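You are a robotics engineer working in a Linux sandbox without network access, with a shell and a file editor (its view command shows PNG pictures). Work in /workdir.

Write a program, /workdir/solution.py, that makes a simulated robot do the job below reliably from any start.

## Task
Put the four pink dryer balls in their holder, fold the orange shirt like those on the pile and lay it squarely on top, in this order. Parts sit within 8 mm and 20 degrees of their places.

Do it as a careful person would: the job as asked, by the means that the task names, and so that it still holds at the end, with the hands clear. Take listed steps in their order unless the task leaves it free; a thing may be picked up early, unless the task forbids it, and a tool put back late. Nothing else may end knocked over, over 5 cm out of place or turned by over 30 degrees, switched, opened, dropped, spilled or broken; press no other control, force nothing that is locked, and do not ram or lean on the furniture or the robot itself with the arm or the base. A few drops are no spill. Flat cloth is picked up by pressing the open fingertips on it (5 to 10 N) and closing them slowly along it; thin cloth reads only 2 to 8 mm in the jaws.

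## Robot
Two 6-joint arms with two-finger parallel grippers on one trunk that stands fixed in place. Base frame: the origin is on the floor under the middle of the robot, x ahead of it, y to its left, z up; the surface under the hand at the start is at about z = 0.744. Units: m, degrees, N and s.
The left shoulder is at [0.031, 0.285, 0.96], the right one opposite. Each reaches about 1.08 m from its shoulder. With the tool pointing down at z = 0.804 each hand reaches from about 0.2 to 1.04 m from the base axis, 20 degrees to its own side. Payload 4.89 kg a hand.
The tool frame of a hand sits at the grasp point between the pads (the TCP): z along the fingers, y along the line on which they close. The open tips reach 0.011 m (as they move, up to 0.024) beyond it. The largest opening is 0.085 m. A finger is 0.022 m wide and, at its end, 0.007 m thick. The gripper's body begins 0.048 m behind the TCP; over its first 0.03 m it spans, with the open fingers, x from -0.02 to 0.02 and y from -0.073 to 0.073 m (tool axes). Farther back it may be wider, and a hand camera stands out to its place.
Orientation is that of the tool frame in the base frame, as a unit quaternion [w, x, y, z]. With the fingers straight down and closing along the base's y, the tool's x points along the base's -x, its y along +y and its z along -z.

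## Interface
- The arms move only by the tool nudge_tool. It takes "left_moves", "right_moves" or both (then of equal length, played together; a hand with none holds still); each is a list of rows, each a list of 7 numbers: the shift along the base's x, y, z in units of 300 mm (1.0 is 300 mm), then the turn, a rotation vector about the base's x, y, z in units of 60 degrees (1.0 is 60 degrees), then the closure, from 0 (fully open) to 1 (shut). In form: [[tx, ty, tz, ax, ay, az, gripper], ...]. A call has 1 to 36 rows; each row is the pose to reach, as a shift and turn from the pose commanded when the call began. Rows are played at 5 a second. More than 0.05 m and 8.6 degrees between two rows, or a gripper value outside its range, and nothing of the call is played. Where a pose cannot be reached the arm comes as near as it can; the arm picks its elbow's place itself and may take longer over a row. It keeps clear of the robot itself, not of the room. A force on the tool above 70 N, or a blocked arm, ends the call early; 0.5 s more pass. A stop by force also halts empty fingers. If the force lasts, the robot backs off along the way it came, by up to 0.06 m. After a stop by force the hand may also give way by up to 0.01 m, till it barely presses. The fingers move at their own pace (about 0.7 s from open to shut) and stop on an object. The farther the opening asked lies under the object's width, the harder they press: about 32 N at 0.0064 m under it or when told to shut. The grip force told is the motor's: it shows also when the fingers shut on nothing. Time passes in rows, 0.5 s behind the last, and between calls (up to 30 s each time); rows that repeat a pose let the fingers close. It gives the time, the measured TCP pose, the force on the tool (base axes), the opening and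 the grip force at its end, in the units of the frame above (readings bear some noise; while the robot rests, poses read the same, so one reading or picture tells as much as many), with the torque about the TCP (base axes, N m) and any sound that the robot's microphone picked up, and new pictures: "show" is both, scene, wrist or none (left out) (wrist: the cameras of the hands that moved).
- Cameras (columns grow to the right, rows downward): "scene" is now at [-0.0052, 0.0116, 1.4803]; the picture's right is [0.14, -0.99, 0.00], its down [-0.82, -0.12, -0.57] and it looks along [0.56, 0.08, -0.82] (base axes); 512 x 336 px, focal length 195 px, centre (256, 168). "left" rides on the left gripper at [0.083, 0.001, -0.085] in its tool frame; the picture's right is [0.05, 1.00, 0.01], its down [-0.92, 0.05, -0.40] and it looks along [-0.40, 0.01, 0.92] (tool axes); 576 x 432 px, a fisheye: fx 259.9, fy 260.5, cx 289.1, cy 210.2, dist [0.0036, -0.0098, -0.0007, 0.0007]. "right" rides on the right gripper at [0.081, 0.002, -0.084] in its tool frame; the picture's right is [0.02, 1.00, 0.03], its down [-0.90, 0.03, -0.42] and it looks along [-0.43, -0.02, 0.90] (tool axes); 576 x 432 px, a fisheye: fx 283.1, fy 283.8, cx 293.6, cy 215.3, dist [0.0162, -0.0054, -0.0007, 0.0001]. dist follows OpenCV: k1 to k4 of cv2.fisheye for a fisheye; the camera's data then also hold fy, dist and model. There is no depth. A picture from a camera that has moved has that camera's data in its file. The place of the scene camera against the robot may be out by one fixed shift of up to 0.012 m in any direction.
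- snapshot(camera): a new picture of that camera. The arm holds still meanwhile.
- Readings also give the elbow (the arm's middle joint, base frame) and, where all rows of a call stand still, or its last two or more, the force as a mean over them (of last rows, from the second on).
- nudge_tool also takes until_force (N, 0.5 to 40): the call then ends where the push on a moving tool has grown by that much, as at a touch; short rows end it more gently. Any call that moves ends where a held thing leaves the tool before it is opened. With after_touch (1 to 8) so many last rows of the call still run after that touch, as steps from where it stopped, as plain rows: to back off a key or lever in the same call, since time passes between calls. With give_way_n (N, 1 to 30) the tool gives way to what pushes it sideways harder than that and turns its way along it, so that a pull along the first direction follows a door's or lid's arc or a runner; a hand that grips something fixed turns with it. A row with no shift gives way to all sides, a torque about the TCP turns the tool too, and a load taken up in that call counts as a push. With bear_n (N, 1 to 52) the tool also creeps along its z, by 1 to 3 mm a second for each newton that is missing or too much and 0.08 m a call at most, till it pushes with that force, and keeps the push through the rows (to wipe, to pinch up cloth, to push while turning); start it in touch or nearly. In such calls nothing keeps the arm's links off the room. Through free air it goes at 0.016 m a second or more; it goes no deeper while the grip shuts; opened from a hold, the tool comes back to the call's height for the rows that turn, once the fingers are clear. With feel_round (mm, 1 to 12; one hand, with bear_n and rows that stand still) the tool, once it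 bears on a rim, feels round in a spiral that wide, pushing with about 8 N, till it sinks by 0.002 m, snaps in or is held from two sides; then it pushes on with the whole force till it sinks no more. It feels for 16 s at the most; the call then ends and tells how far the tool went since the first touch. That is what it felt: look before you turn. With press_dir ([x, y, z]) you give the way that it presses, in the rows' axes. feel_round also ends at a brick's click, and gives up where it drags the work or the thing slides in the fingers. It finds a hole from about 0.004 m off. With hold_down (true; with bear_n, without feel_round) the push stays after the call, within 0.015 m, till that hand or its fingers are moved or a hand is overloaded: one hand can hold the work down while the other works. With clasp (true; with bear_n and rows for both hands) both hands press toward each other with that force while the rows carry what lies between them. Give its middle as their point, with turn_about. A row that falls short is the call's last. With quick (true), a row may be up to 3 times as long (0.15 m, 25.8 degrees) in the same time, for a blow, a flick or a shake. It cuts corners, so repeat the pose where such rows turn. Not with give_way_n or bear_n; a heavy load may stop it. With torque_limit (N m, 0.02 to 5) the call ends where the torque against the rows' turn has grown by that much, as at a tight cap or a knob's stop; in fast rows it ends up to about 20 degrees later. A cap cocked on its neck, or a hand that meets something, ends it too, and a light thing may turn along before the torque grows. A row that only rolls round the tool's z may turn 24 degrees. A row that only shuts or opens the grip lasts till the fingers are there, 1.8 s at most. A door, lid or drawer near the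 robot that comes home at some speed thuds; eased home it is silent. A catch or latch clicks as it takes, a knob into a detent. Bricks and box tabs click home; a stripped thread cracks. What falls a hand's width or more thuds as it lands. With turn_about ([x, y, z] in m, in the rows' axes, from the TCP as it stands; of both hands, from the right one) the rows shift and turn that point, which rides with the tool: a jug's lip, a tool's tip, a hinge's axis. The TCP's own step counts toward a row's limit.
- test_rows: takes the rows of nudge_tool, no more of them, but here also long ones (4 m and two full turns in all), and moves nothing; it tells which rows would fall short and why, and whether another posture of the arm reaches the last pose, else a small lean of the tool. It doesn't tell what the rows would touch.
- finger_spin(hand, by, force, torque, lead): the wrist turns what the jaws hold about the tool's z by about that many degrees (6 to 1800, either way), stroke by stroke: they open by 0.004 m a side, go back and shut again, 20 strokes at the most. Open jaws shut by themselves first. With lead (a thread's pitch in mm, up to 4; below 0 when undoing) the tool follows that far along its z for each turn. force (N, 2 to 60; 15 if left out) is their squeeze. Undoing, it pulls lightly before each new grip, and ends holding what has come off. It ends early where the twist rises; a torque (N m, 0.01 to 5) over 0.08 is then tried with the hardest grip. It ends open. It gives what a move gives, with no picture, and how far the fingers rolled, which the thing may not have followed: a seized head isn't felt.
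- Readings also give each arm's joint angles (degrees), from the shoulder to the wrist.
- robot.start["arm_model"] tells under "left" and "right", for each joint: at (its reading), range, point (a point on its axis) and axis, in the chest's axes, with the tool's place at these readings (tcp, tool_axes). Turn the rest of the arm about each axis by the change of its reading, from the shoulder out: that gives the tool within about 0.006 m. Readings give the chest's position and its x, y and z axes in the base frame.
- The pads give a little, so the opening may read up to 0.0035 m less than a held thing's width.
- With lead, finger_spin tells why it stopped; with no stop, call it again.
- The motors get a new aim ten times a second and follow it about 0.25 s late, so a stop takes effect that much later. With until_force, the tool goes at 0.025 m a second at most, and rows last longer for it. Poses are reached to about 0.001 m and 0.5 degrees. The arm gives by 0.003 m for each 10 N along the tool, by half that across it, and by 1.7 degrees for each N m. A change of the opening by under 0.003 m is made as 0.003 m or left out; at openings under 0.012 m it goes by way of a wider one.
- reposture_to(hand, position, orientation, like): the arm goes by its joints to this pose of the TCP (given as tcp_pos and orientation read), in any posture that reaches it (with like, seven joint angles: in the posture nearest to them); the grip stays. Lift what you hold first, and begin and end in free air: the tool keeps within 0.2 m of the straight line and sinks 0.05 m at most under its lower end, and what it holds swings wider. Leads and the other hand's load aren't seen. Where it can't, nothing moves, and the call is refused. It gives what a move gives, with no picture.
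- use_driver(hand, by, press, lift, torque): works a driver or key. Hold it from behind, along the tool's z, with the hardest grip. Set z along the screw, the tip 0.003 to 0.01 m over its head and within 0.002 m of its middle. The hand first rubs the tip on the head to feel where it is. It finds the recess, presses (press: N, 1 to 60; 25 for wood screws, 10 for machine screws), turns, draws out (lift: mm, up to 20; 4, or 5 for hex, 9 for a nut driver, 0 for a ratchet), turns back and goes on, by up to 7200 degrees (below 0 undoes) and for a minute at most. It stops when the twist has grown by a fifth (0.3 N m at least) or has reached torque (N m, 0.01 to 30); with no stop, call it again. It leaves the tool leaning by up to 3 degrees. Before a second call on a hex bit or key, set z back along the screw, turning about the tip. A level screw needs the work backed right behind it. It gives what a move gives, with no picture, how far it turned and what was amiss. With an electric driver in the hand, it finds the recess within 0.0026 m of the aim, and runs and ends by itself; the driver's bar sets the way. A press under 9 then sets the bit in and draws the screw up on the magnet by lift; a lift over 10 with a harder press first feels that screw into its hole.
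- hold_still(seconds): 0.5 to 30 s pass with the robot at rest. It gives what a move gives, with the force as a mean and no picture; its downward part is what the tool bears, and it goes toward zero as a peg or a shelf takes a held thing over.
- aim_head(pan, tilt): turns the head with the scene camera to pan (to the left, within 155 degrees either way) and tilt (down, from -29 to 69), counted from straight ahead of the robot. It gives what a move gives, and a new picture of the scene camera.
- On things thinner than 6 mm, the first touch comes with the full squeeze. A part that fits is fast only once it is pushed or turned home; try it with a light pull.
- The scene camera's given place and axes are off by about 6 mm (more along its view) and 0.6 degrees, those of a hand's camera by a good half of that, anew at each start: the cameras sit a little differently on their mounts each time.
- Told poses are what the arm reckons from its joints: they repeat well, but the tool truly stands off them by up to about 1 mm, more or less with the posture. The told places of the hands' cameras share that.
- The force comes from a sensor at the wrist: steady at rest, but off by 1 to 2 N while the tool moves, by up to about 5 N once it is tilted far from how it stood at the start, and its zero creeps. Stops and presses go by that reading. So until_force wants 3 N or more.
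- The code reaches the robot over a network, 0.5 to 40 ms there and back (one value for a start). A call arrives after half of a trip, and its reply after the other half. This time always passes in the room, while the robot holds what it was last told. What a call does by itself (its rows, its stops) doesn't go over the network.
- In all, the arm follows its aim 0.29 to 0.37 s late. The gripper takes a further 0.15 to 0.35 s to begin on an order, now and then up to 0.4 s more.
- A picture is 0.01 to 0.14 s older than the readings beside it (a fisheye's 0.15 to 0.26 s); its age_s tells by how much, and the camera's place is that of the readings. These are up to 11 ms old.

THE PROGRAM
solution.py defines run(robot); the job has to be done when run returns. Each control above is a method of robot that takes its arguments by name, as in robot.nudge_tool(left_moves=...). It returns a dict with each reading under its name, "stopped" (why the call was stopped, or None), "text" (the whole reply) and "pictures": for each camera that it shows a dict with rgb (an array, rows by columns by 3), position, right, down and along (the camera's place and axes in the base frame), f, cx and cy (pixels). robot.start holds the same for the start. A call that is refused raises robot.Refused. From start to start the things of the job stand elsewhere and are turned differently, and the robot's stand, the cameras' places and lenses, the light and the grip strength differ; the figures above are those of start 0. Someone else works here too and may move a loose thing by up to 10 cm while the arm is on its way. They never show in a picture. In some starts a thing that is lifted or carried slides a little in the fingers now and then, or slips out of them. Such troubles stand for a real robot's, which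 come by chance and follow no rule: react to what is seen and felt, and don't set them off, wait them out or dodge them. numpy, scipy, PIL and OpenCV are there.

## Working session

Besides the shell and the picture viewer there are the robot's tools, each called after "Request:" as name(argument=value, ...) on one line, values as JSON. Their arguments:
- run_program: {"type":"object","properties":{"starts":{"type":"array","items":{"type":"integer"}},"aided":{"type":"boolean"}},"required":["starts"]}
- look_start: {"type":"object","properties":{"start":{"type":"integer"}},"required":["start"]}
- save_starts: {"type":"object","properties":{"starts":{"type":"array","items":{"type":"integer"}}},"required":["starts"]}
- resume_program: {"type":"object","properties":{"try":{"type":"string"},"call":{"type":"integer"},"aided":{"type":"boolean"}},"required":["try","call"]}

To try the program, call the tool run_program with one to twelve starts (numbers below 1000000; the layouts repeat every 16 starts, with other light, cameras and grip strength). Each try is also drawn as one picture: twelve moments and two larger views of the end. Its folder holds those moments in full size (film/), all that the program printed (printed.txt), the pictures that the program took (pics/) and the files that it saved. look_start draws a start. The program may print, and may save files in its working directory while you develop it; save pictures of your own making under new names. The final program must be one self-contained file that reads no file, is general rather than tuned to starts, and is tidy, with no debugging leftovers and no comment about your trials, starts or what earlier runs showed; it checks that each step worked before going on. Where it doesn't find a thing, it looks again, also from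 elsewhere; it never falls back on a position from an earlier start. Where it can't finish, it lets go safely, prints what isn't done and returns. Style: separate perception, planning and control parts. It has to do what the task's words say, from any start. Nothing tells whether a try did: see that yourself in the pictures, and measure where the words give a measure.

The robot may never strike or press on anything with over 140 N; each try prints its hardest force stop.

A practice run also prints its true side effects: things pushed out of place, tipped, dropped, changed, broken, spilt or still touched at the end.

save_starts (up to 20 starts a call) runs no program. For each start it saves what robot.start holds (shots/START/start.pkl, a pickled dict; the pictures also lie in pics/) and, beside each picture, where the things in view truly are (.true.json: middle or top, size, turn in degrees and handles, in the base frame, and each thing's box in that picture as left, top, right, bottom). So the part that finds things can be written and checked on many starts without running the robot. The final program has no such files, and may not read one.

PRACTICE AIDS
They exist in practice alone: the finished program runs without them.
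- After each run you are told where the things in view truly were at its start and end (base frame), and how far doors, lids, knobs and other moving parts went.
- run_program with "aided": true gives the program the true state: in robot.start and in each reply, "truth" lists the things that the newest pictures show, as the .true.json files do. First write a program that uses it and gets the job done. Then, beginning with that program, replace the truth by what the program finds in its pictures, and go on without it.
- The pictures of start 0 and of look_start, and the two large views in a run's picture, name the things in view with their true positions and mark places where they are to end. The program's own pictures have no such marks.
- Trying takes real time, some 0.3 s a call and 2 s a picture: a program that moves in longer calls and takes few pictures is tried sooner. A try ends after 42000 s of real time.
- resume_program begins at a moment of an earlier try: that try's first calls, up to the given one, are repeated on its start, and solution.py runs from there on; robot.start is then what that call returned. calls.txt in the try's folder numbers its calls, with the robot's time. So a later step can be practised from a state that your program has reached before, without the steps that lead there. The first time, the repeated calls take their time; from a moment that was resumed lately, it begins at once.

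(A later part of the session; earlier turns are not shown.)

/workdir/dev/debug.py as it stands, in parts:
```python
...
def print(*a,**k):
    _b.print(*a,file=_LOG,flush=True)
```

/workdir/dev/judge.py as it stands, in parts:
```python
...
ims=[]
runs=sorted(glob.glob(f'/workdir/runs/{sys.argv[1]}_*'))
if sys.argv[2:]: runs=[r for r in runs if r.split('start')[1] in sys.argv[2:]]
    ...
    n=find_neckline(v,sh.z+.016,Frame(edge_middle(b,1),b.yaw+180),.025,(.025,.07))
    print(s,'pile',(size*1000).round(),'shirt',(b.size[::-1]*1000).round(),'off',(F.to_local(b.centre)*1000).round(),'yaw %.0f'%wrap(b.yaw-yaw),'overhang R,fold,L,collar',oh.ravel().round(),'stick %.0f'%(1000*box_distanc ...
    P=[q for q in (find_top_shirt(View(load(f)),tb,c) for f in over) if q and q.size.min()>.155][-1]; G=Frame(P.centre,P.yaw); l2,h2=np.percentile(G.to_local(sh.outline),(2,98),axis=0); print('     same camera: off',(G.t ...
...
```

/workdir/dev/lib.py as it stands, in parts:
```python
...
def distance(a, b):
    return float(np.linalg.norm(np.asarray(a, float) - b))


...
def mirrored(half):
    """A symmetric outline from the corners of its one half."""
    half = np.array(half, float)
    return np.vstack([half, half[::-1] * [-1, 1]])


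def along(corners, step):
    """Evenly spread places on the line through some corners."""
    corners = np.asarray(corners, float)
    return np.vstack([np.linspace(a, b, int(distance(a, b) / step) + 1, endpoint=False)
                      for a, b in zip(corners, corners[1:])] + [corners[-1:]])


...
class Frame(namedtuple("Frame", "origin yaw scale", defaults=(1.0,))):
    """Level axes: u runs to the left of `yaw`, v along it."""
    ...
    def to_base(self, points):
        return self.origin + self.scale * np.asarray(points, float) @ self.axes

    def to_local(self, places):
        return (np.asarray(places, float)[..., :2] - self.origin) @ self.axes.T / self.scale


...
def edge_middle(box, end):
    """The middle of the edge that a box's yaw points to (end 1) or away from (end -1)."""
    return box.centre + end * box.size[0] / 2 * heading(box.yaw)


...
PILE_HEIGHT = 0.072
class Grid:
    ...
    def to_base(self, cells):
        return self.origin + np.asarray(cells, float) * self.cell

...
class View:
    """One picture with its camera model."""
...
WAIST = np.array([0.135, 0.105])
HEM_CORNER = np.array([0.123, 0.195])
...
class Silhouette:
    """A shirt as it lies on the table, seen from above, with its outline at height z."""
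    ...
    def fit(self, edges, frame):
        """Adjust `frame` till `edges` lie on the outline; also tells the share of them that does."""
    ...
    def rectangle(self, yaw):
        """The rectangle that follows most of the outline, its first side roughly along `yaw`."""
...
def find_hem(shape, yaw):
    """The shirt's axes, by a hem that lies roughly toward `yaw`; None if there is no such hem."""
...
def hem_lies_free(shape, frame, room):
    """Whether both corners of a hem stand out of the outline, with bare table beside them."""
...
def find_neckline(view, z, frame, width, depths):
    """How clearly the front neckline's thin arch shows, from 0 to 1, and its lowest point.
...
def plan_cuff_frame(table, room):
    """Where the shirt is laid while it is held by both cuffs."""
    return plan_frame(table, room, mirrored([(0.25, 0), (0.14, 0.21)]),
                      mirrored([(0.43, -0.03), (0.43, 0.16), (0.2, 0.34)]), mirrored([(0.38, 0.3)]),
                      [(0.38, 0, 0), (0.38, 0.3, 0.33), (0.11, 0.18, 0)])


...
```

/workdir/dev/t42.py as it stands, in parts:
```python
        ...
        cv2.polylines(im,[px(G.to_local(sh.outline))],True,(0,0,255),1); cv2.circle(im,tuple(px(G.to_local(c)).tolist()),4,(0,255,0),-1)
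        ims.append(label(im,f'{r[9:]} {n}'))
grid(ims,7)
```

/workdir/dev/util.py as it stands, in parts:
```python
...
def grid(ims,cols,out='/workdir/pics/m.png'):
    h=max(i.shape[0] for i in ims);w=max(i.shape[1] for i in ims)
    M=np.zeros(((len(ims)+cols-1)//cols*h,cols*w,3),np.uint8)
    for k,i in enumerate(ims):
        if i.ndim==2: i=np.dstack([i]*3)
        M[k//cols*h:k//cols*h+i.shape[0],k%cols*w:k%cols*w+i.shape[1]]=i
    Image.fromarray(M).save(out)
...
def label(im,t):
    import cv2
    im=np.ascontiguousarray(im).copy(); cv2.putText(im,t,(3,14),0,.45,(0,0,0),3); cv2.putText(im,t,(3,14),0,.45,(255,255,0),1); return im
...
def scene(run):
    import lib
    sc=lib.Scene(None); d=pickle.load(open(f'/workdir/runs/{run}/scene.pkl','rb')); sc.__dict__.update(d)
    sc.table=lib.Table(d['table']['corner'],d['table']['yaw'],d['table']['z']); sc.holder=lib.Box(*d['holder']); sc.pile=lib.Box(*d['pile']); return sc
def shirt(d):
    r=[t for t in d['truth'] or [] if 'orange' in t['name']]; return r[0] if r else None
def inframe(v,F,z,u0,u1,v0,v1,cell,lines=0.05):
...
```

View /workdir/pics/m.png

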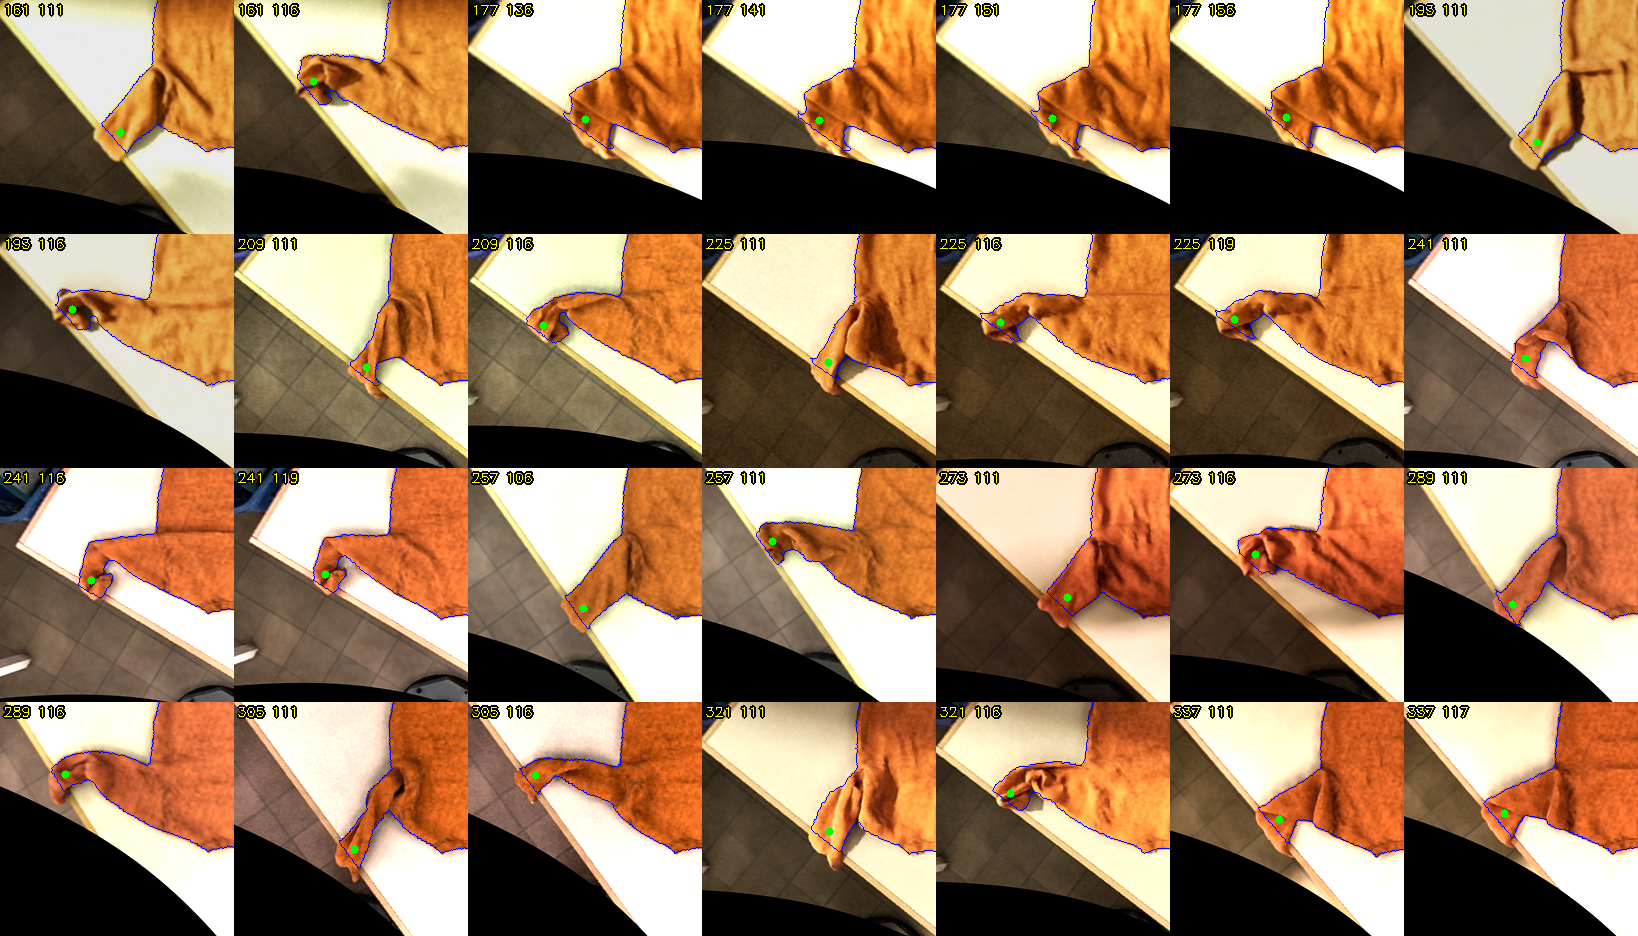

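```bash
cd /workdir/dev; cat > t43.py <<'E'
import sys,cv2,glob,os; from util import *; from lib import *
ims=[]
r='039_start177'; sc=scene(r); G=plan_cuff_frame(sc.table,sc.room)
for n in (105,130,181,206):
    d=pv(f'/workdir/runs/{r}/v{n}_right.pkl'); v=View(d['pic']); sh=Silhouette(v,sc.table,G.to_base([0,.1]),sc.z+.004); F=find_hem(sh,G.yaw)
    print(n,F,hem_lies_free(sh,F,sc.room),shirt(d) and {k:shirt(d).get(k) for k in('own_corners','neck')})
    edges = along(mirrored([WAIST, HEM_CORNER]), 0.01)
    im,px=inframe(v,G,sc.z+.004,-.42,.42,-.1,.3,.001,0); cv2.polylines(im,[px(G.to_local(sh.outline))],True,(0,0,255),1)
    f2,share=sh.fit(edges,Frame(G.to_base([0,0]),G.yaw)); print('   direct',f2,share)
    cv2.polylines(im,[px(G.to_local(f2.to_base(edges)))],False,(0,255,0),1)
    ims.append(im)
grid(ims,2)
E
python3 t43.py; cp /workdir/pics/m.png /workdir/pics/m1.png; python3 t37.py 039; cp /workdir/pics/m.png /workdir/pics/m2.png
```

```text
105 None False {'own_corners': [[0.702, 0.118, 0.708], [0.426, -0.542, 0.741], [0.614, -0.395, 0.741], [0.754, -0.108, 0.738]], 'neck': [0.724, -0.269, 0.739]}
   direct Frame(origin=array([ 0.62672726, -0.24512608]), yaw=np.float64(-26.18930695732817), scale=np.float64(0.8301649477344366)) 0.9361702127659575
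130 Frame(origin=array([ 0.59921994, -0.19497174]), yaw=np.float64(-20.279846610379792), scale=np.float64(0.9991244885463657)) True {'own_corners': [[0.678, 0.048, 0.743], [0.432, -0.528, 0.742], [0.605, -0.365, 0.748], [0.732, -0.07, 0.747]], 'neck': [0.714, -0.238, 0.744]}
   direct Frame(origin=array([ 0.59921994, -0.19497174]), yaw=np.float64(-20.279844272608557), scale=np.float64(0.9991244880935999)) 1.0
181 None False {'own_corners': [[0.394, -0.554, 0.74], [0.632, 0.056, 0.599], [0.715, -0.094, 0.744], [0.608, -0.392, 0.744]], 'neck': [0.705, -0.259, 0.738]}
   direct Frame(origin=array([ 0.71949684, -0.09710829]), yaw=np.float64(0.016638207358226964), scale=np.float64(0.0006049907359776212)) 0.9787234042553191
206 Frame(origin=array([ 0.5882065, -0.2250924]), yaw=np.float64(-20.195478619067643), scale=np.float64(1.0071424589092666)) True {'own_corners': [[0.4, -0.551, 0.741], [0.659, 0.065, 0.621], [0.734, -0.103, 0.746], [0.622, -0.4, 0.747]], 'neck': [0.717, -0.267, 0.743]}
   direct Frame(origin=array([ 0.58821798, -0.22512513]), yaw=np.float64(-20.19225911246906), scale=np.float64(1.0070014907126577)) 1.0
161 [ 0.79 -0.23]  11 sc 0.97 rr ends [[279, -34], [-340, -24]] L [63, 65, 70, 79] R [68, 74, 79, 87]
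193 [ 0.79 -0.22]   9 sc 0.98 rr ends [[292, -26], [-352, -30]] L [57, 59, 63, 75] R [67, 78, 82, 91]
209 [ 0.76 -0.2 ]  -2 sc 0.96 rr ends [[283, -51], [-351, -28]] L [59, 64, 68, 82] R [65, 71, 79, 84]
225 [ 0.76 -0.2 ]  -3 sc 0.99 rr ends [[550, -92], [-356, -27]] L [76, 78, 80, 87] R [62, 67, 73, 81]
241 [ 0.77 -0.19]  -7 sc 0.97 rr ends [[246, -47], [-369, -14]] L [64, 65, 66, 77] R [49, 64, 71, 76]
257 [ 0.79 -0.25]  17 sc 0.97 rr ends [[292, -21], [-350, -29]] L [59, 62, 68, 81] R [63, 70, 75, 87]
273 [ 0.76 -0.23]   4 sc 0.95 rr ends [[277, -48], [-339, -35]] L [68, 67, 69, 78] R [71, 70, 69, 79]
289 [ 0.8  -0.26]  19 sc 0.96 rr ends [[300, -17], [-315, -26]] L [62, 65, 72, 80] R [69, 70, 71, 78]
305 [ 0.79 -0.25]  16 sc 0.98 rr ends [[306, -26], [-348, -30]] L [71, 74, 77, 85] R [61, 68, 74, 81]
321 [ 0.77 -0.21]  -0 sc 0.98 rr ends [[287, -44], [-354, -59]] L [81, 78, 82, 89] R [65, 68, 66, 77]
337 [ 0.78 -0.24]  11 sc 0.97 rr ends [[250, -86], [-334, -63]] L [43, 51, 60, 72] R [80, 70, 71, 77]
```

View /workdir/pics/m1.png

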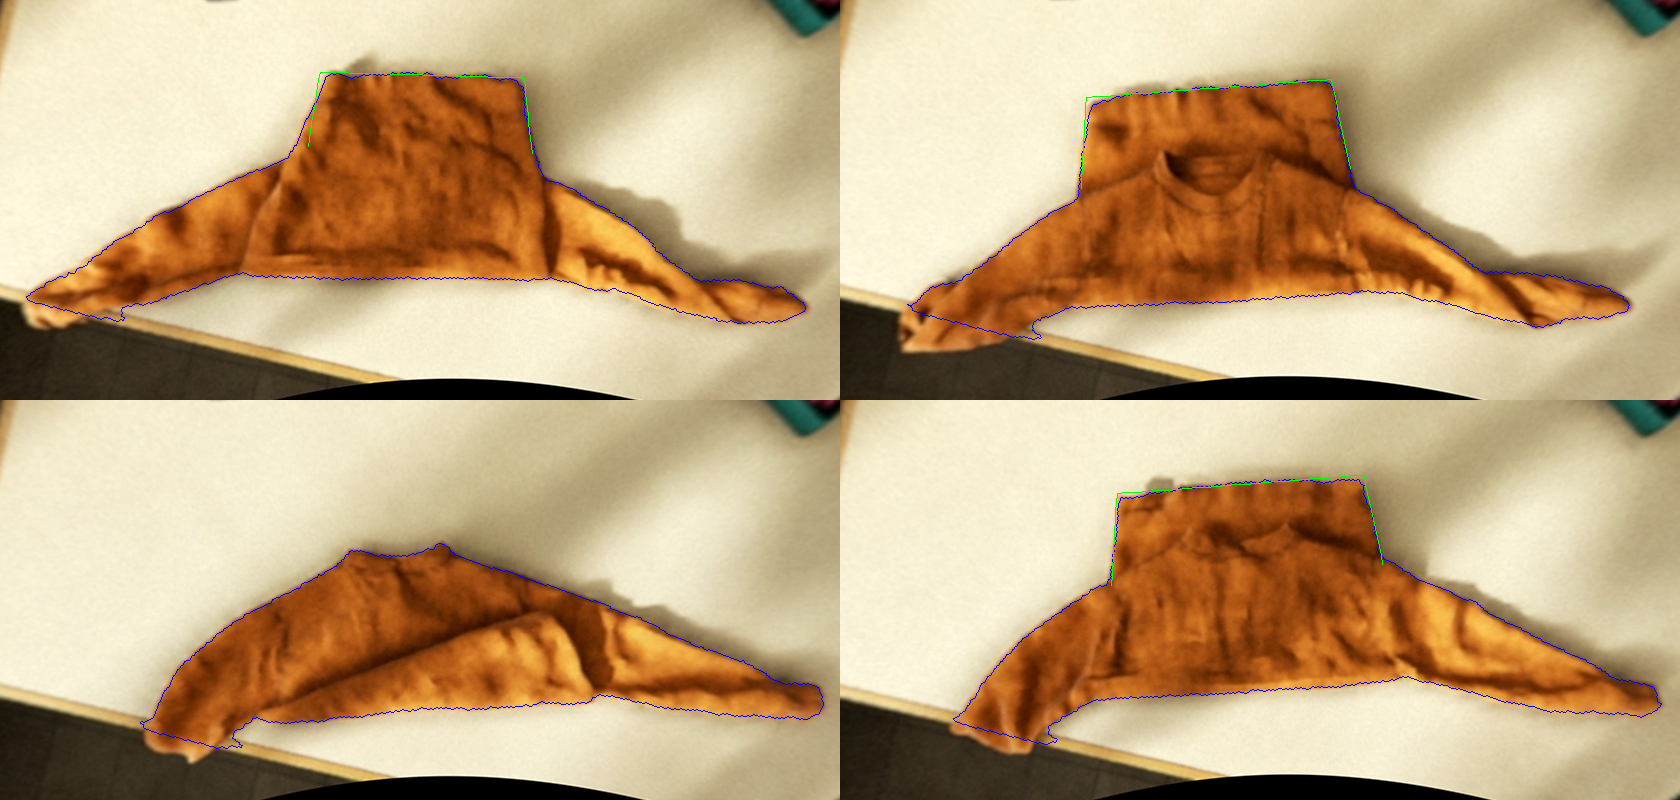

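View /workdir/pics/m2.png

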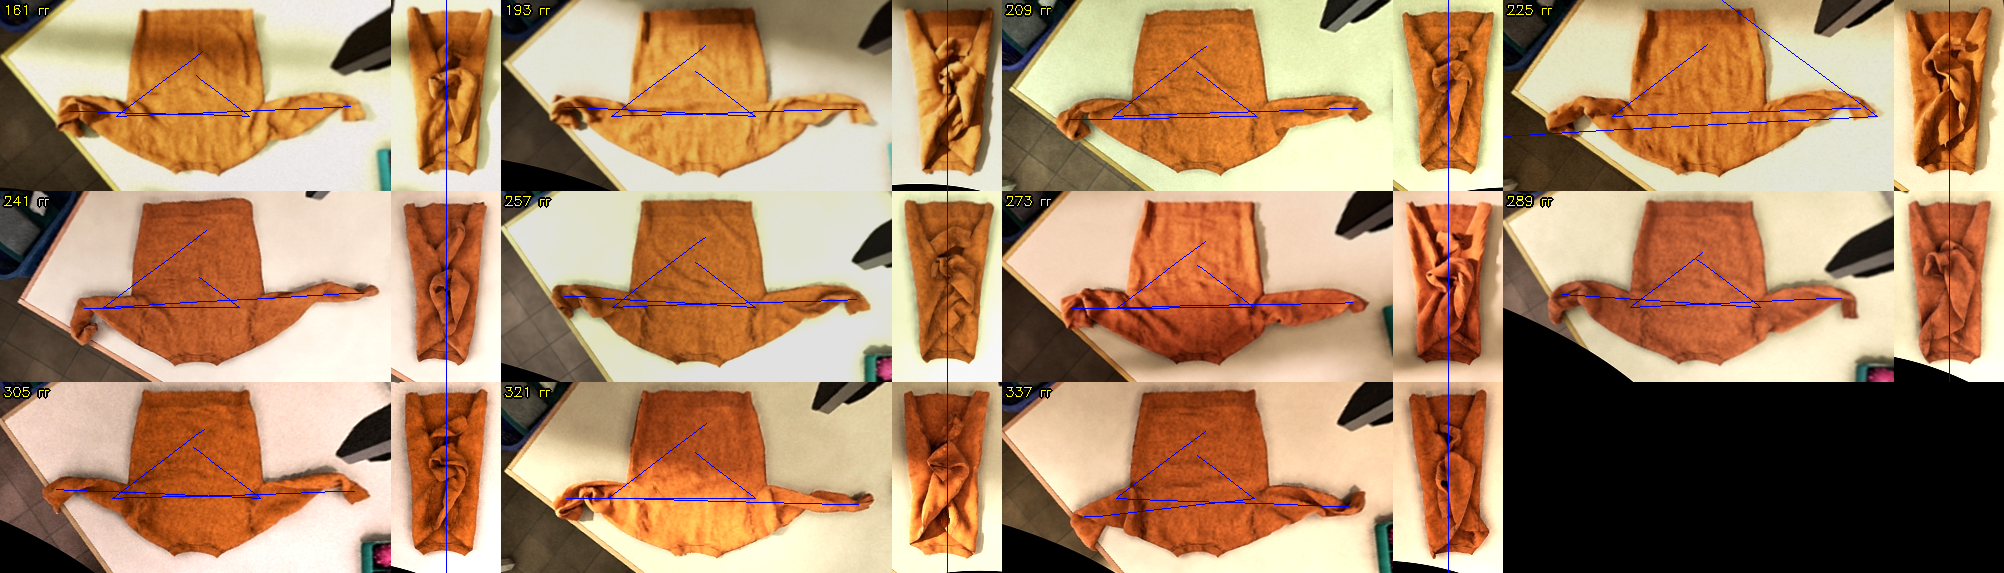

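```bash
cd /workdir/dev; cat > t44.py <<'E'
import sys,cv2,glob,os; from util import *; from lib import *
ims=[]
for r in sorted(glob.glob(f'/workdir/runs/{sys.argv[1]}_*')):
    r=os.path.basename(r); sc=scene(r); yaw=0
    for f in pk(r):
        d=pv(f)
        if not d['who'].startswith('view<packet'): continue
        n=int(f.split('/v')[-1][:3]); v=View(d['pic']); L=PILE_HEIGHT*(distance(v.pos[:2],sc.pile.centre)<.15)
        sh=Silhouette(v,sc.table,v.pos[:2],sc.z+.014+L); b=sh.rectangle(sc.pile.yaw if L else yaw-15); yaw=b.yaw
        nk=find_neckline(v,sh.z+.016,Frame(edge_middle(b,1),b.yaw+180),.04,(.025,.07))
        print(r[9:],n,d['who'],(b.size*1000).round(),'yaw %.0f'%b.yaw,'neck %.2f'%nk[0],(nk[1]*1000).round())
        im,px=inframe(v,Frame(b.centre,b.yaw),sc.z+.014+L,-.12,.12,-.12,.12,.00075,0)
        ims.append(label(im,f'{r[9:]} {n}'))
grid(ims,6)
E
python3 t44.py 039
```

```text
161 139 view<packet<run [169. 169.] yaw 11 neck 0.75 [-12.  63.]
161 153 view<packet<_hand_over [167. 171.] yaw -26 neck 0.96 [-11.  62.]
193 143 view<packet<run [173. 168.] yaw 10 neck 0.58 [-12.  42.]
193 157 view<packet<_hand_over [168. 172.] yaw -25 neck 0.78 [-4. 44.]
209 142 view<packet<run [169. 162.] yaw -1 neck 0.82 [-18.  63.]
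209 156 view<packet<_hand_over [164. 160.] yaw -27 neck 0.83 [-8. 55.]
225 145 view<packet<run [170. 181.] yaw -3 neck 0.79 [-3. 36.]
225 159 view<packet<_hand_over [172. 184.] yaw -31 neck 0.89 [-10.  58.]
241 145 view<packet<run [158. 150.] yaw -6 neck 0.76 [-17.  36.]
241 159 view<packet<_hand_over [158. 152.] yaw -33 neck 0.90 [-10.  52.]
257 137 view<packet<run [167. 161.] yaw 16 neck 0.81 [-13.  55.]
257 151 view<packet<_hand_over [160. 161.] yaw -25 neck 0.93 [ 5. 52.]
273 142 view<packet<run [172. 162.] yaw 5 neck 0.70 [-1. 49.]
273 156 view<packet<_hand_over [166. 167.] yaw -28 neck 0.86 [-3. 42.]
289 143 view<packet<run [160. 167.] yaw 19 neck 0.67 [-13.  32.]
289 157 view<packet<_hand_over [163. 169.] yaw -22 neck 0.92 [-6. 57.]
305 142 view<packet<run [164. 171.] yaw 16 neck 0.71 [-15.  53.]
305 156 view<packet<_hand_over [168. 174.] yaw -21 neck 0.89 [-11.  61.]
321 142 view<packet<run [171. 170.] yaw -1 neck 0.85 [-10.  61.]
321 156 view<packet<_hand_over [177. 172.] yaw -30 neck 0.64 [22. 27.]
337 135 view<packet<run [167. 157.] yaw 13 neck 0.85 [-28.  53.]
337 149 view<packet<_hand_over [170. 154.] yaw -25 neck 0.91 [-28.  62.]
337 175 view<packet<_centre [149. 153.] yaw 22 neck 0.47 [37. 42.]
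```

View /workdir/pics/m.png

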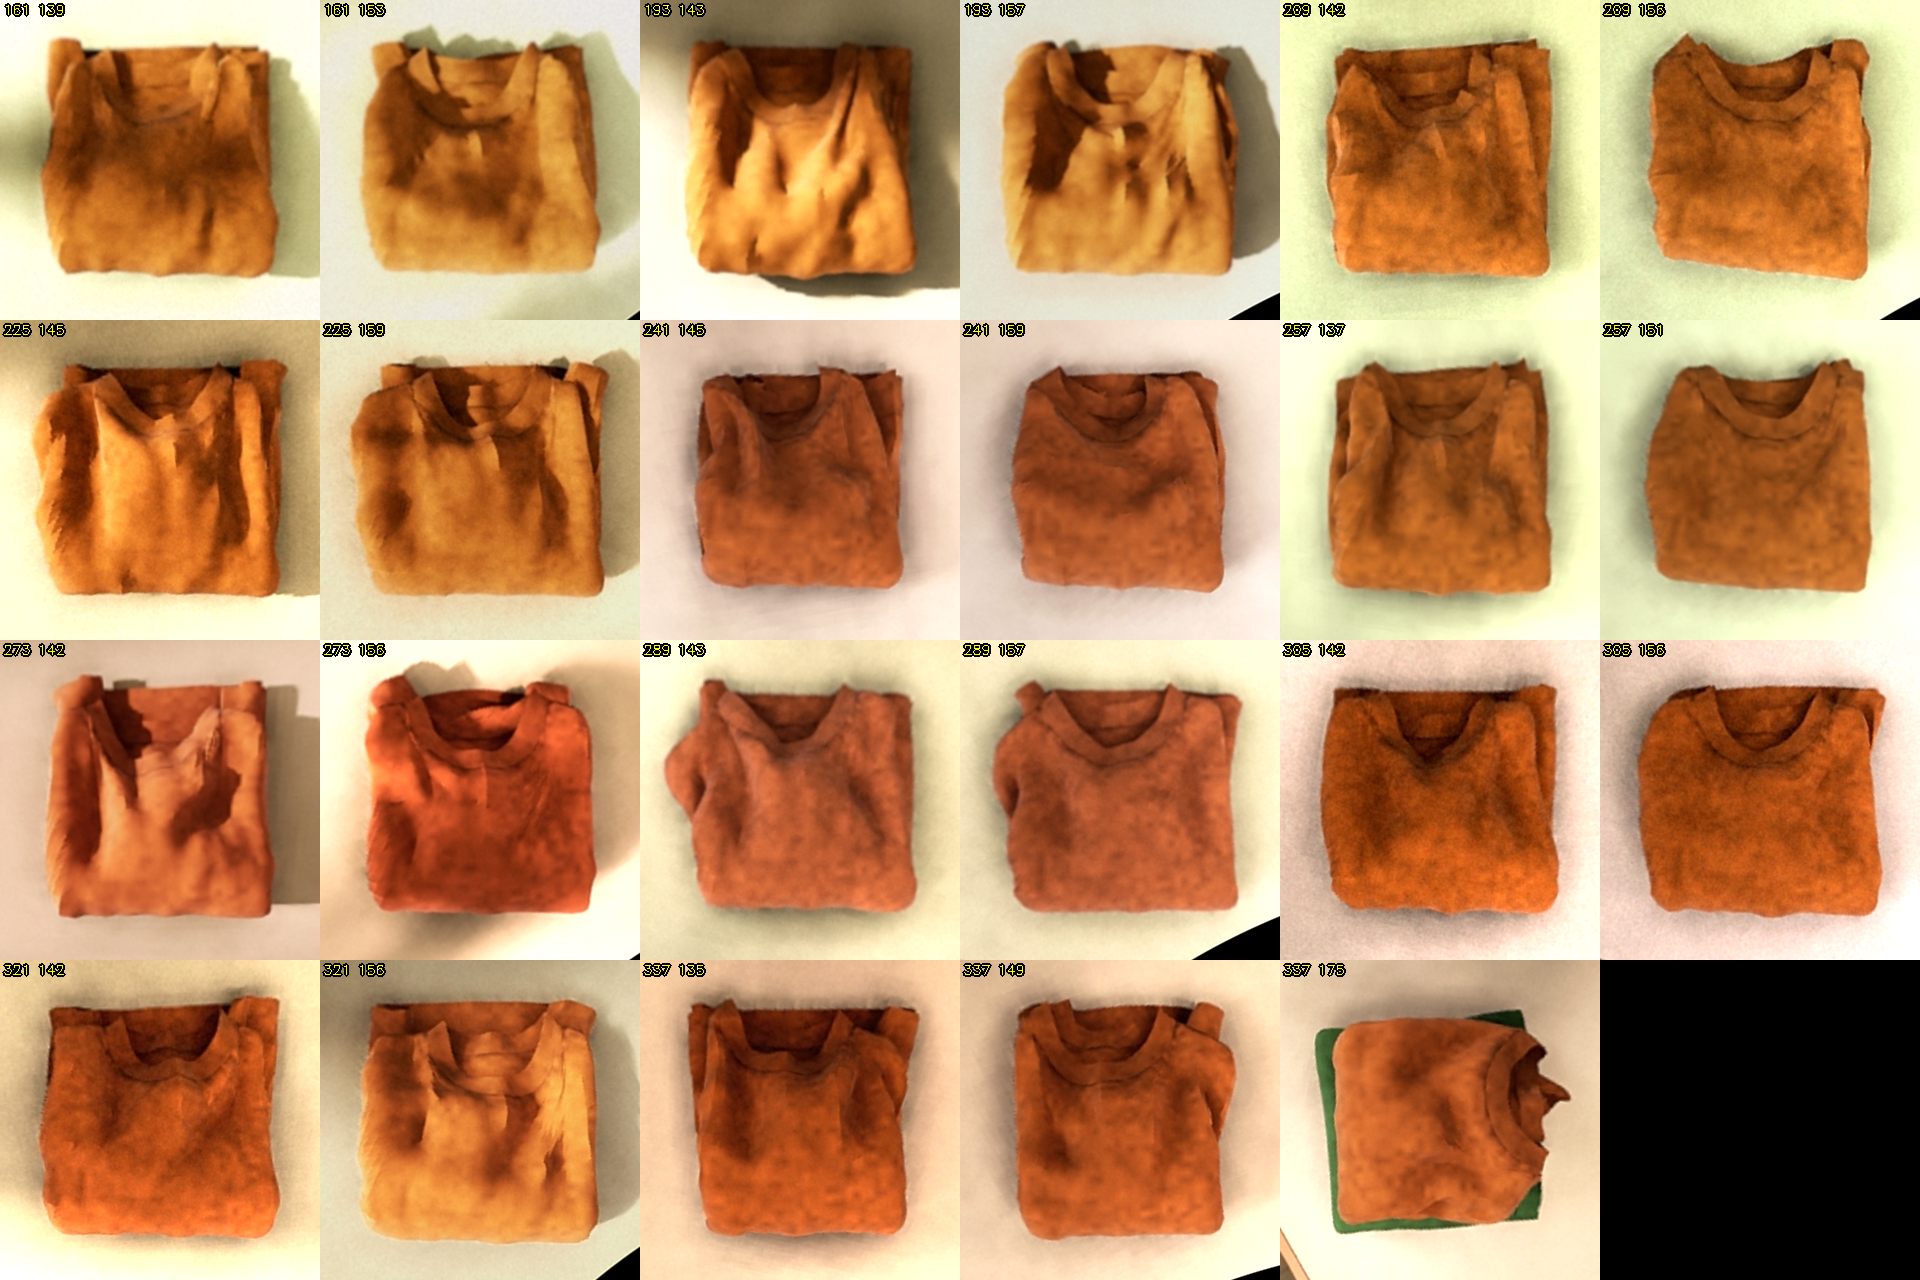

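```bash
cd /workdir/dev; cat > t45.py <<'E'
import sys,cv2; from util import *; from lib import *
ims=[]
for f in pk(sys.argv[1]):
    n=int(f.split('/v')[-1][:3])
    if n in map(int,sys.argv[2:]):
        d=pv(f); im=d['pic']['rgb'][60:432,40:540]; im=cv2.resize(im,None,fx=1.5,fy=1.5,interpolation=cv2.INTER_CUBIC); im=(255*(im/255.)**.75).astype(np.uint8); ims.append(label(np.rot90(im,1),f"{n} {d['who']}"))
grid(ims,3)
E
python3 t45.py 039_start337 163 167 169 171 173 175; tail -32 /workdir/runs/039_start337/log.txt | cut -c1-200
```

```text
[145] _carry<_carry1<_carry_by_sides rows=16 dt=3.8 t=299.9 real=4190 l:[0.623,-0.185,0.916] F[-0.5,1.0,-1.7] g7.3 r:[0.57,-0.301,0.916] F[1.5,2.0,-0.4] g5.3 
[146] _carry<_carry1<_carry_by_sides rows=18 dt=4.3 t=304.2 real=4298 l:[0.747,-0.237,0.769] F[-1.0,1.1,-1.6] g7.3 r:[0.696,-0.363,0.767] F[1.1,2.0,1.1] g5.3 
[147] _carry<_carry1<_carry_by_sides rows=8 dt=2.2 t=306.4 real=4336 l:[0.761,-0.202,0.842] F[0.6,2.1,-2.8] g36.1 r:[0.681,-0.396,0.84] F[1.1,1.0,0.0] g36.1 
[148] view<packet<_hand_over rows=14q dt=3.4 t=309.8 real=4338 l:[0.42,0.58,1.037] F[0.4,-0.4,-0.1] g85.1 r:[0.742,-0.282,0.933] F[0.5,0.0,0.4] g84.7 
   > rectangle ((0.683,-0.278),(0.171,0.154),-24.829)
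   > collar_grip ((0.000,0.031),0.054,180.000,1.000,0.000)
   > carry {right:((0.000,0.031),0.054,180.000,1.000,0.000)} [[[70.0, 0.0]], [[60.0, 0.0]], [[50.0, 0.0]]]
[150] scoop<_carry_by_collar<run rows=16q dt=4.3 t=314.1 real=4342 cpu=0.4 l:[0.745,-0.238,0.78] F[-0.1,1.7,-1.7] g79.2 r:[0.419,-0.581,1.036] F[0.5,0.0,0.5] g84.7 
[151] scoop<_carry_by_collar<run rows=2 dt=1.6 t=315.7 real=4350 l:[0.745,-0.238,0.777] F[0.1,2.5,-1.2] g60.5 
[152] scoop<_carry_by_collar<run rows=2 dt=1.4 t=317.1 real=4368 l:[0.744,-0.242,0.772] F[-0.2,1.3,-2.2] g42.5 
[153] scoop<_carry_by_collar<run rows=2 dt=1.5 t=318.6 real=4395 l:[0.741,-0.247,0.767] F[0.5,1.5,-1.3] g24.0 
[154] scoop<_carry_by_collar<run rows=1 dt=2.6 t=321.2 real=4448 l:[0.741,-0.248,0.767] F[0.7,1.5,-1.9] g7.3 
[155] _carry_by_collar<run<fold_and_stack rows=3 dt=1.2 t=322.4 real=4478 l:[0.741,-0.248,0.811] F[0.3,1.7,-3.0] g7.3 
[156] _carry_by_collar<run<fold_and_stack rows=11q dt=3.0 t=325.4 real=4551 r:[0.749,-0.309,0.783] F[0.7,0.0,1.9] g84.7 
[157] _carry_by_collar<run<fold_and_stack rows=6 dt=1.8 t=327.2 real=4598 r:[0.691,-0.282,0.782] F[1.4,0.1,1.3] g84.7 
[158] _carry_by_collar<run<fold_and_stack rows=11 dt=2.8 t=330.0 real=4657 l:[0.759,-0.21,0.84] F[-0.3,2.1,-2.3] g36.3 
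[159] _carry_by_collar<run<fold_and_stack rows=3 dt=1.6 t=331.6 real=4688 r:[0.702,-0.288,0.777] F[0.7,-0.1,1.9] g60.1 
[160] _carry_by_collar<run<fold_and_stack rows=3 dt=1.8 t=333.4 real=4727 r:[0.713,-0.293,0.77] F[0.4,0.2,1.9] g29.9 
[161] _carry_by_collar<run<fold_and_stack rows=1 dt=2.0 t=335.4 real=4792 r:[0.713,-0.293,0.77] F[0.4,-0.6,2.8] g9.9 
[162] _carry_by_collar<run<fold_and_stack rows=11q dt=3.8 t=339.2 real=4921 l:[0.42,0.581,1.036] F[0.2,-0.6,-0.6] g85.1 
[164] _carry1<_carry_by_collar<run rows=13 dt=3.2 t=342.4 real=5031 r:[0.644,-0.261,0.968] F[1.5,-0.1,0.4] g9.9 
[165] _carry1<_carry_by_collar<run rows=36 dt=7.8 t=350.2 real=5262 r:[0.255,-0.694,0.968] F[1.7,0.9,0.7] g9.9 
[166] _carry1<_carry_by_collar<run rows=4 dt=1.4 t=351.6 real=5303 r:[0.25,-0.701,0.969] F[1.8,1.0,1.0] g9.9 
STATE over 167 centre [4, -86] neck [13, -23] 165 top 170 [[-66, -39], [-60, -140], [75, -113], [42, -11]]
[168] _carry1<_carry_by_collar<run rows=12 dt=3.1 t=354.7 real=5421 r:[0.29,-0.777,0.839] F[0.5,0.5,3.8] g9.7 
STATE lying 169 centre [5, -8] neck [13, 61] 43 top 49 [[-62, -67], [76, -55], [54, 75], [-72, 45]]
[170] _carry1<_carry_by_collar<run rows=4 dt=1.4 t=356.1 real=5469 r:[0.285,-0.769,0.856] F[1.3,0.3,1.4] g60.5 
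STATE opened 171 centre [4, -10] neck [12, 67] 41 top 53 [[-62, -75], [74, -58], [55, 78], [-74, 44]]
[172] _carry1<_carry_by_collar<run rows=8 dt=2.3 t=358.4 real=5516 r:[0.312,-0.82,0.919] F[1.7,0.5,1.2] g60.5 
STATE left 173 centre [4, -10] neck [12, 72] 36 top 53 [[-62, -75], [74, -58], [52, 84], [-74, 44]]
[174] view<packet<_centre rows=10q dt=3.5 t=361.9 real=5519 l:[0.42,0.58,1.036] F[0.0,0.0,-0.5] g85.1 r:[0.285,-0.797,1.005] F[0.6,0.0,0.8] g85.1 
   > rectangle ((0.278,-0.748),(0.153,0.149),-67.580)
```

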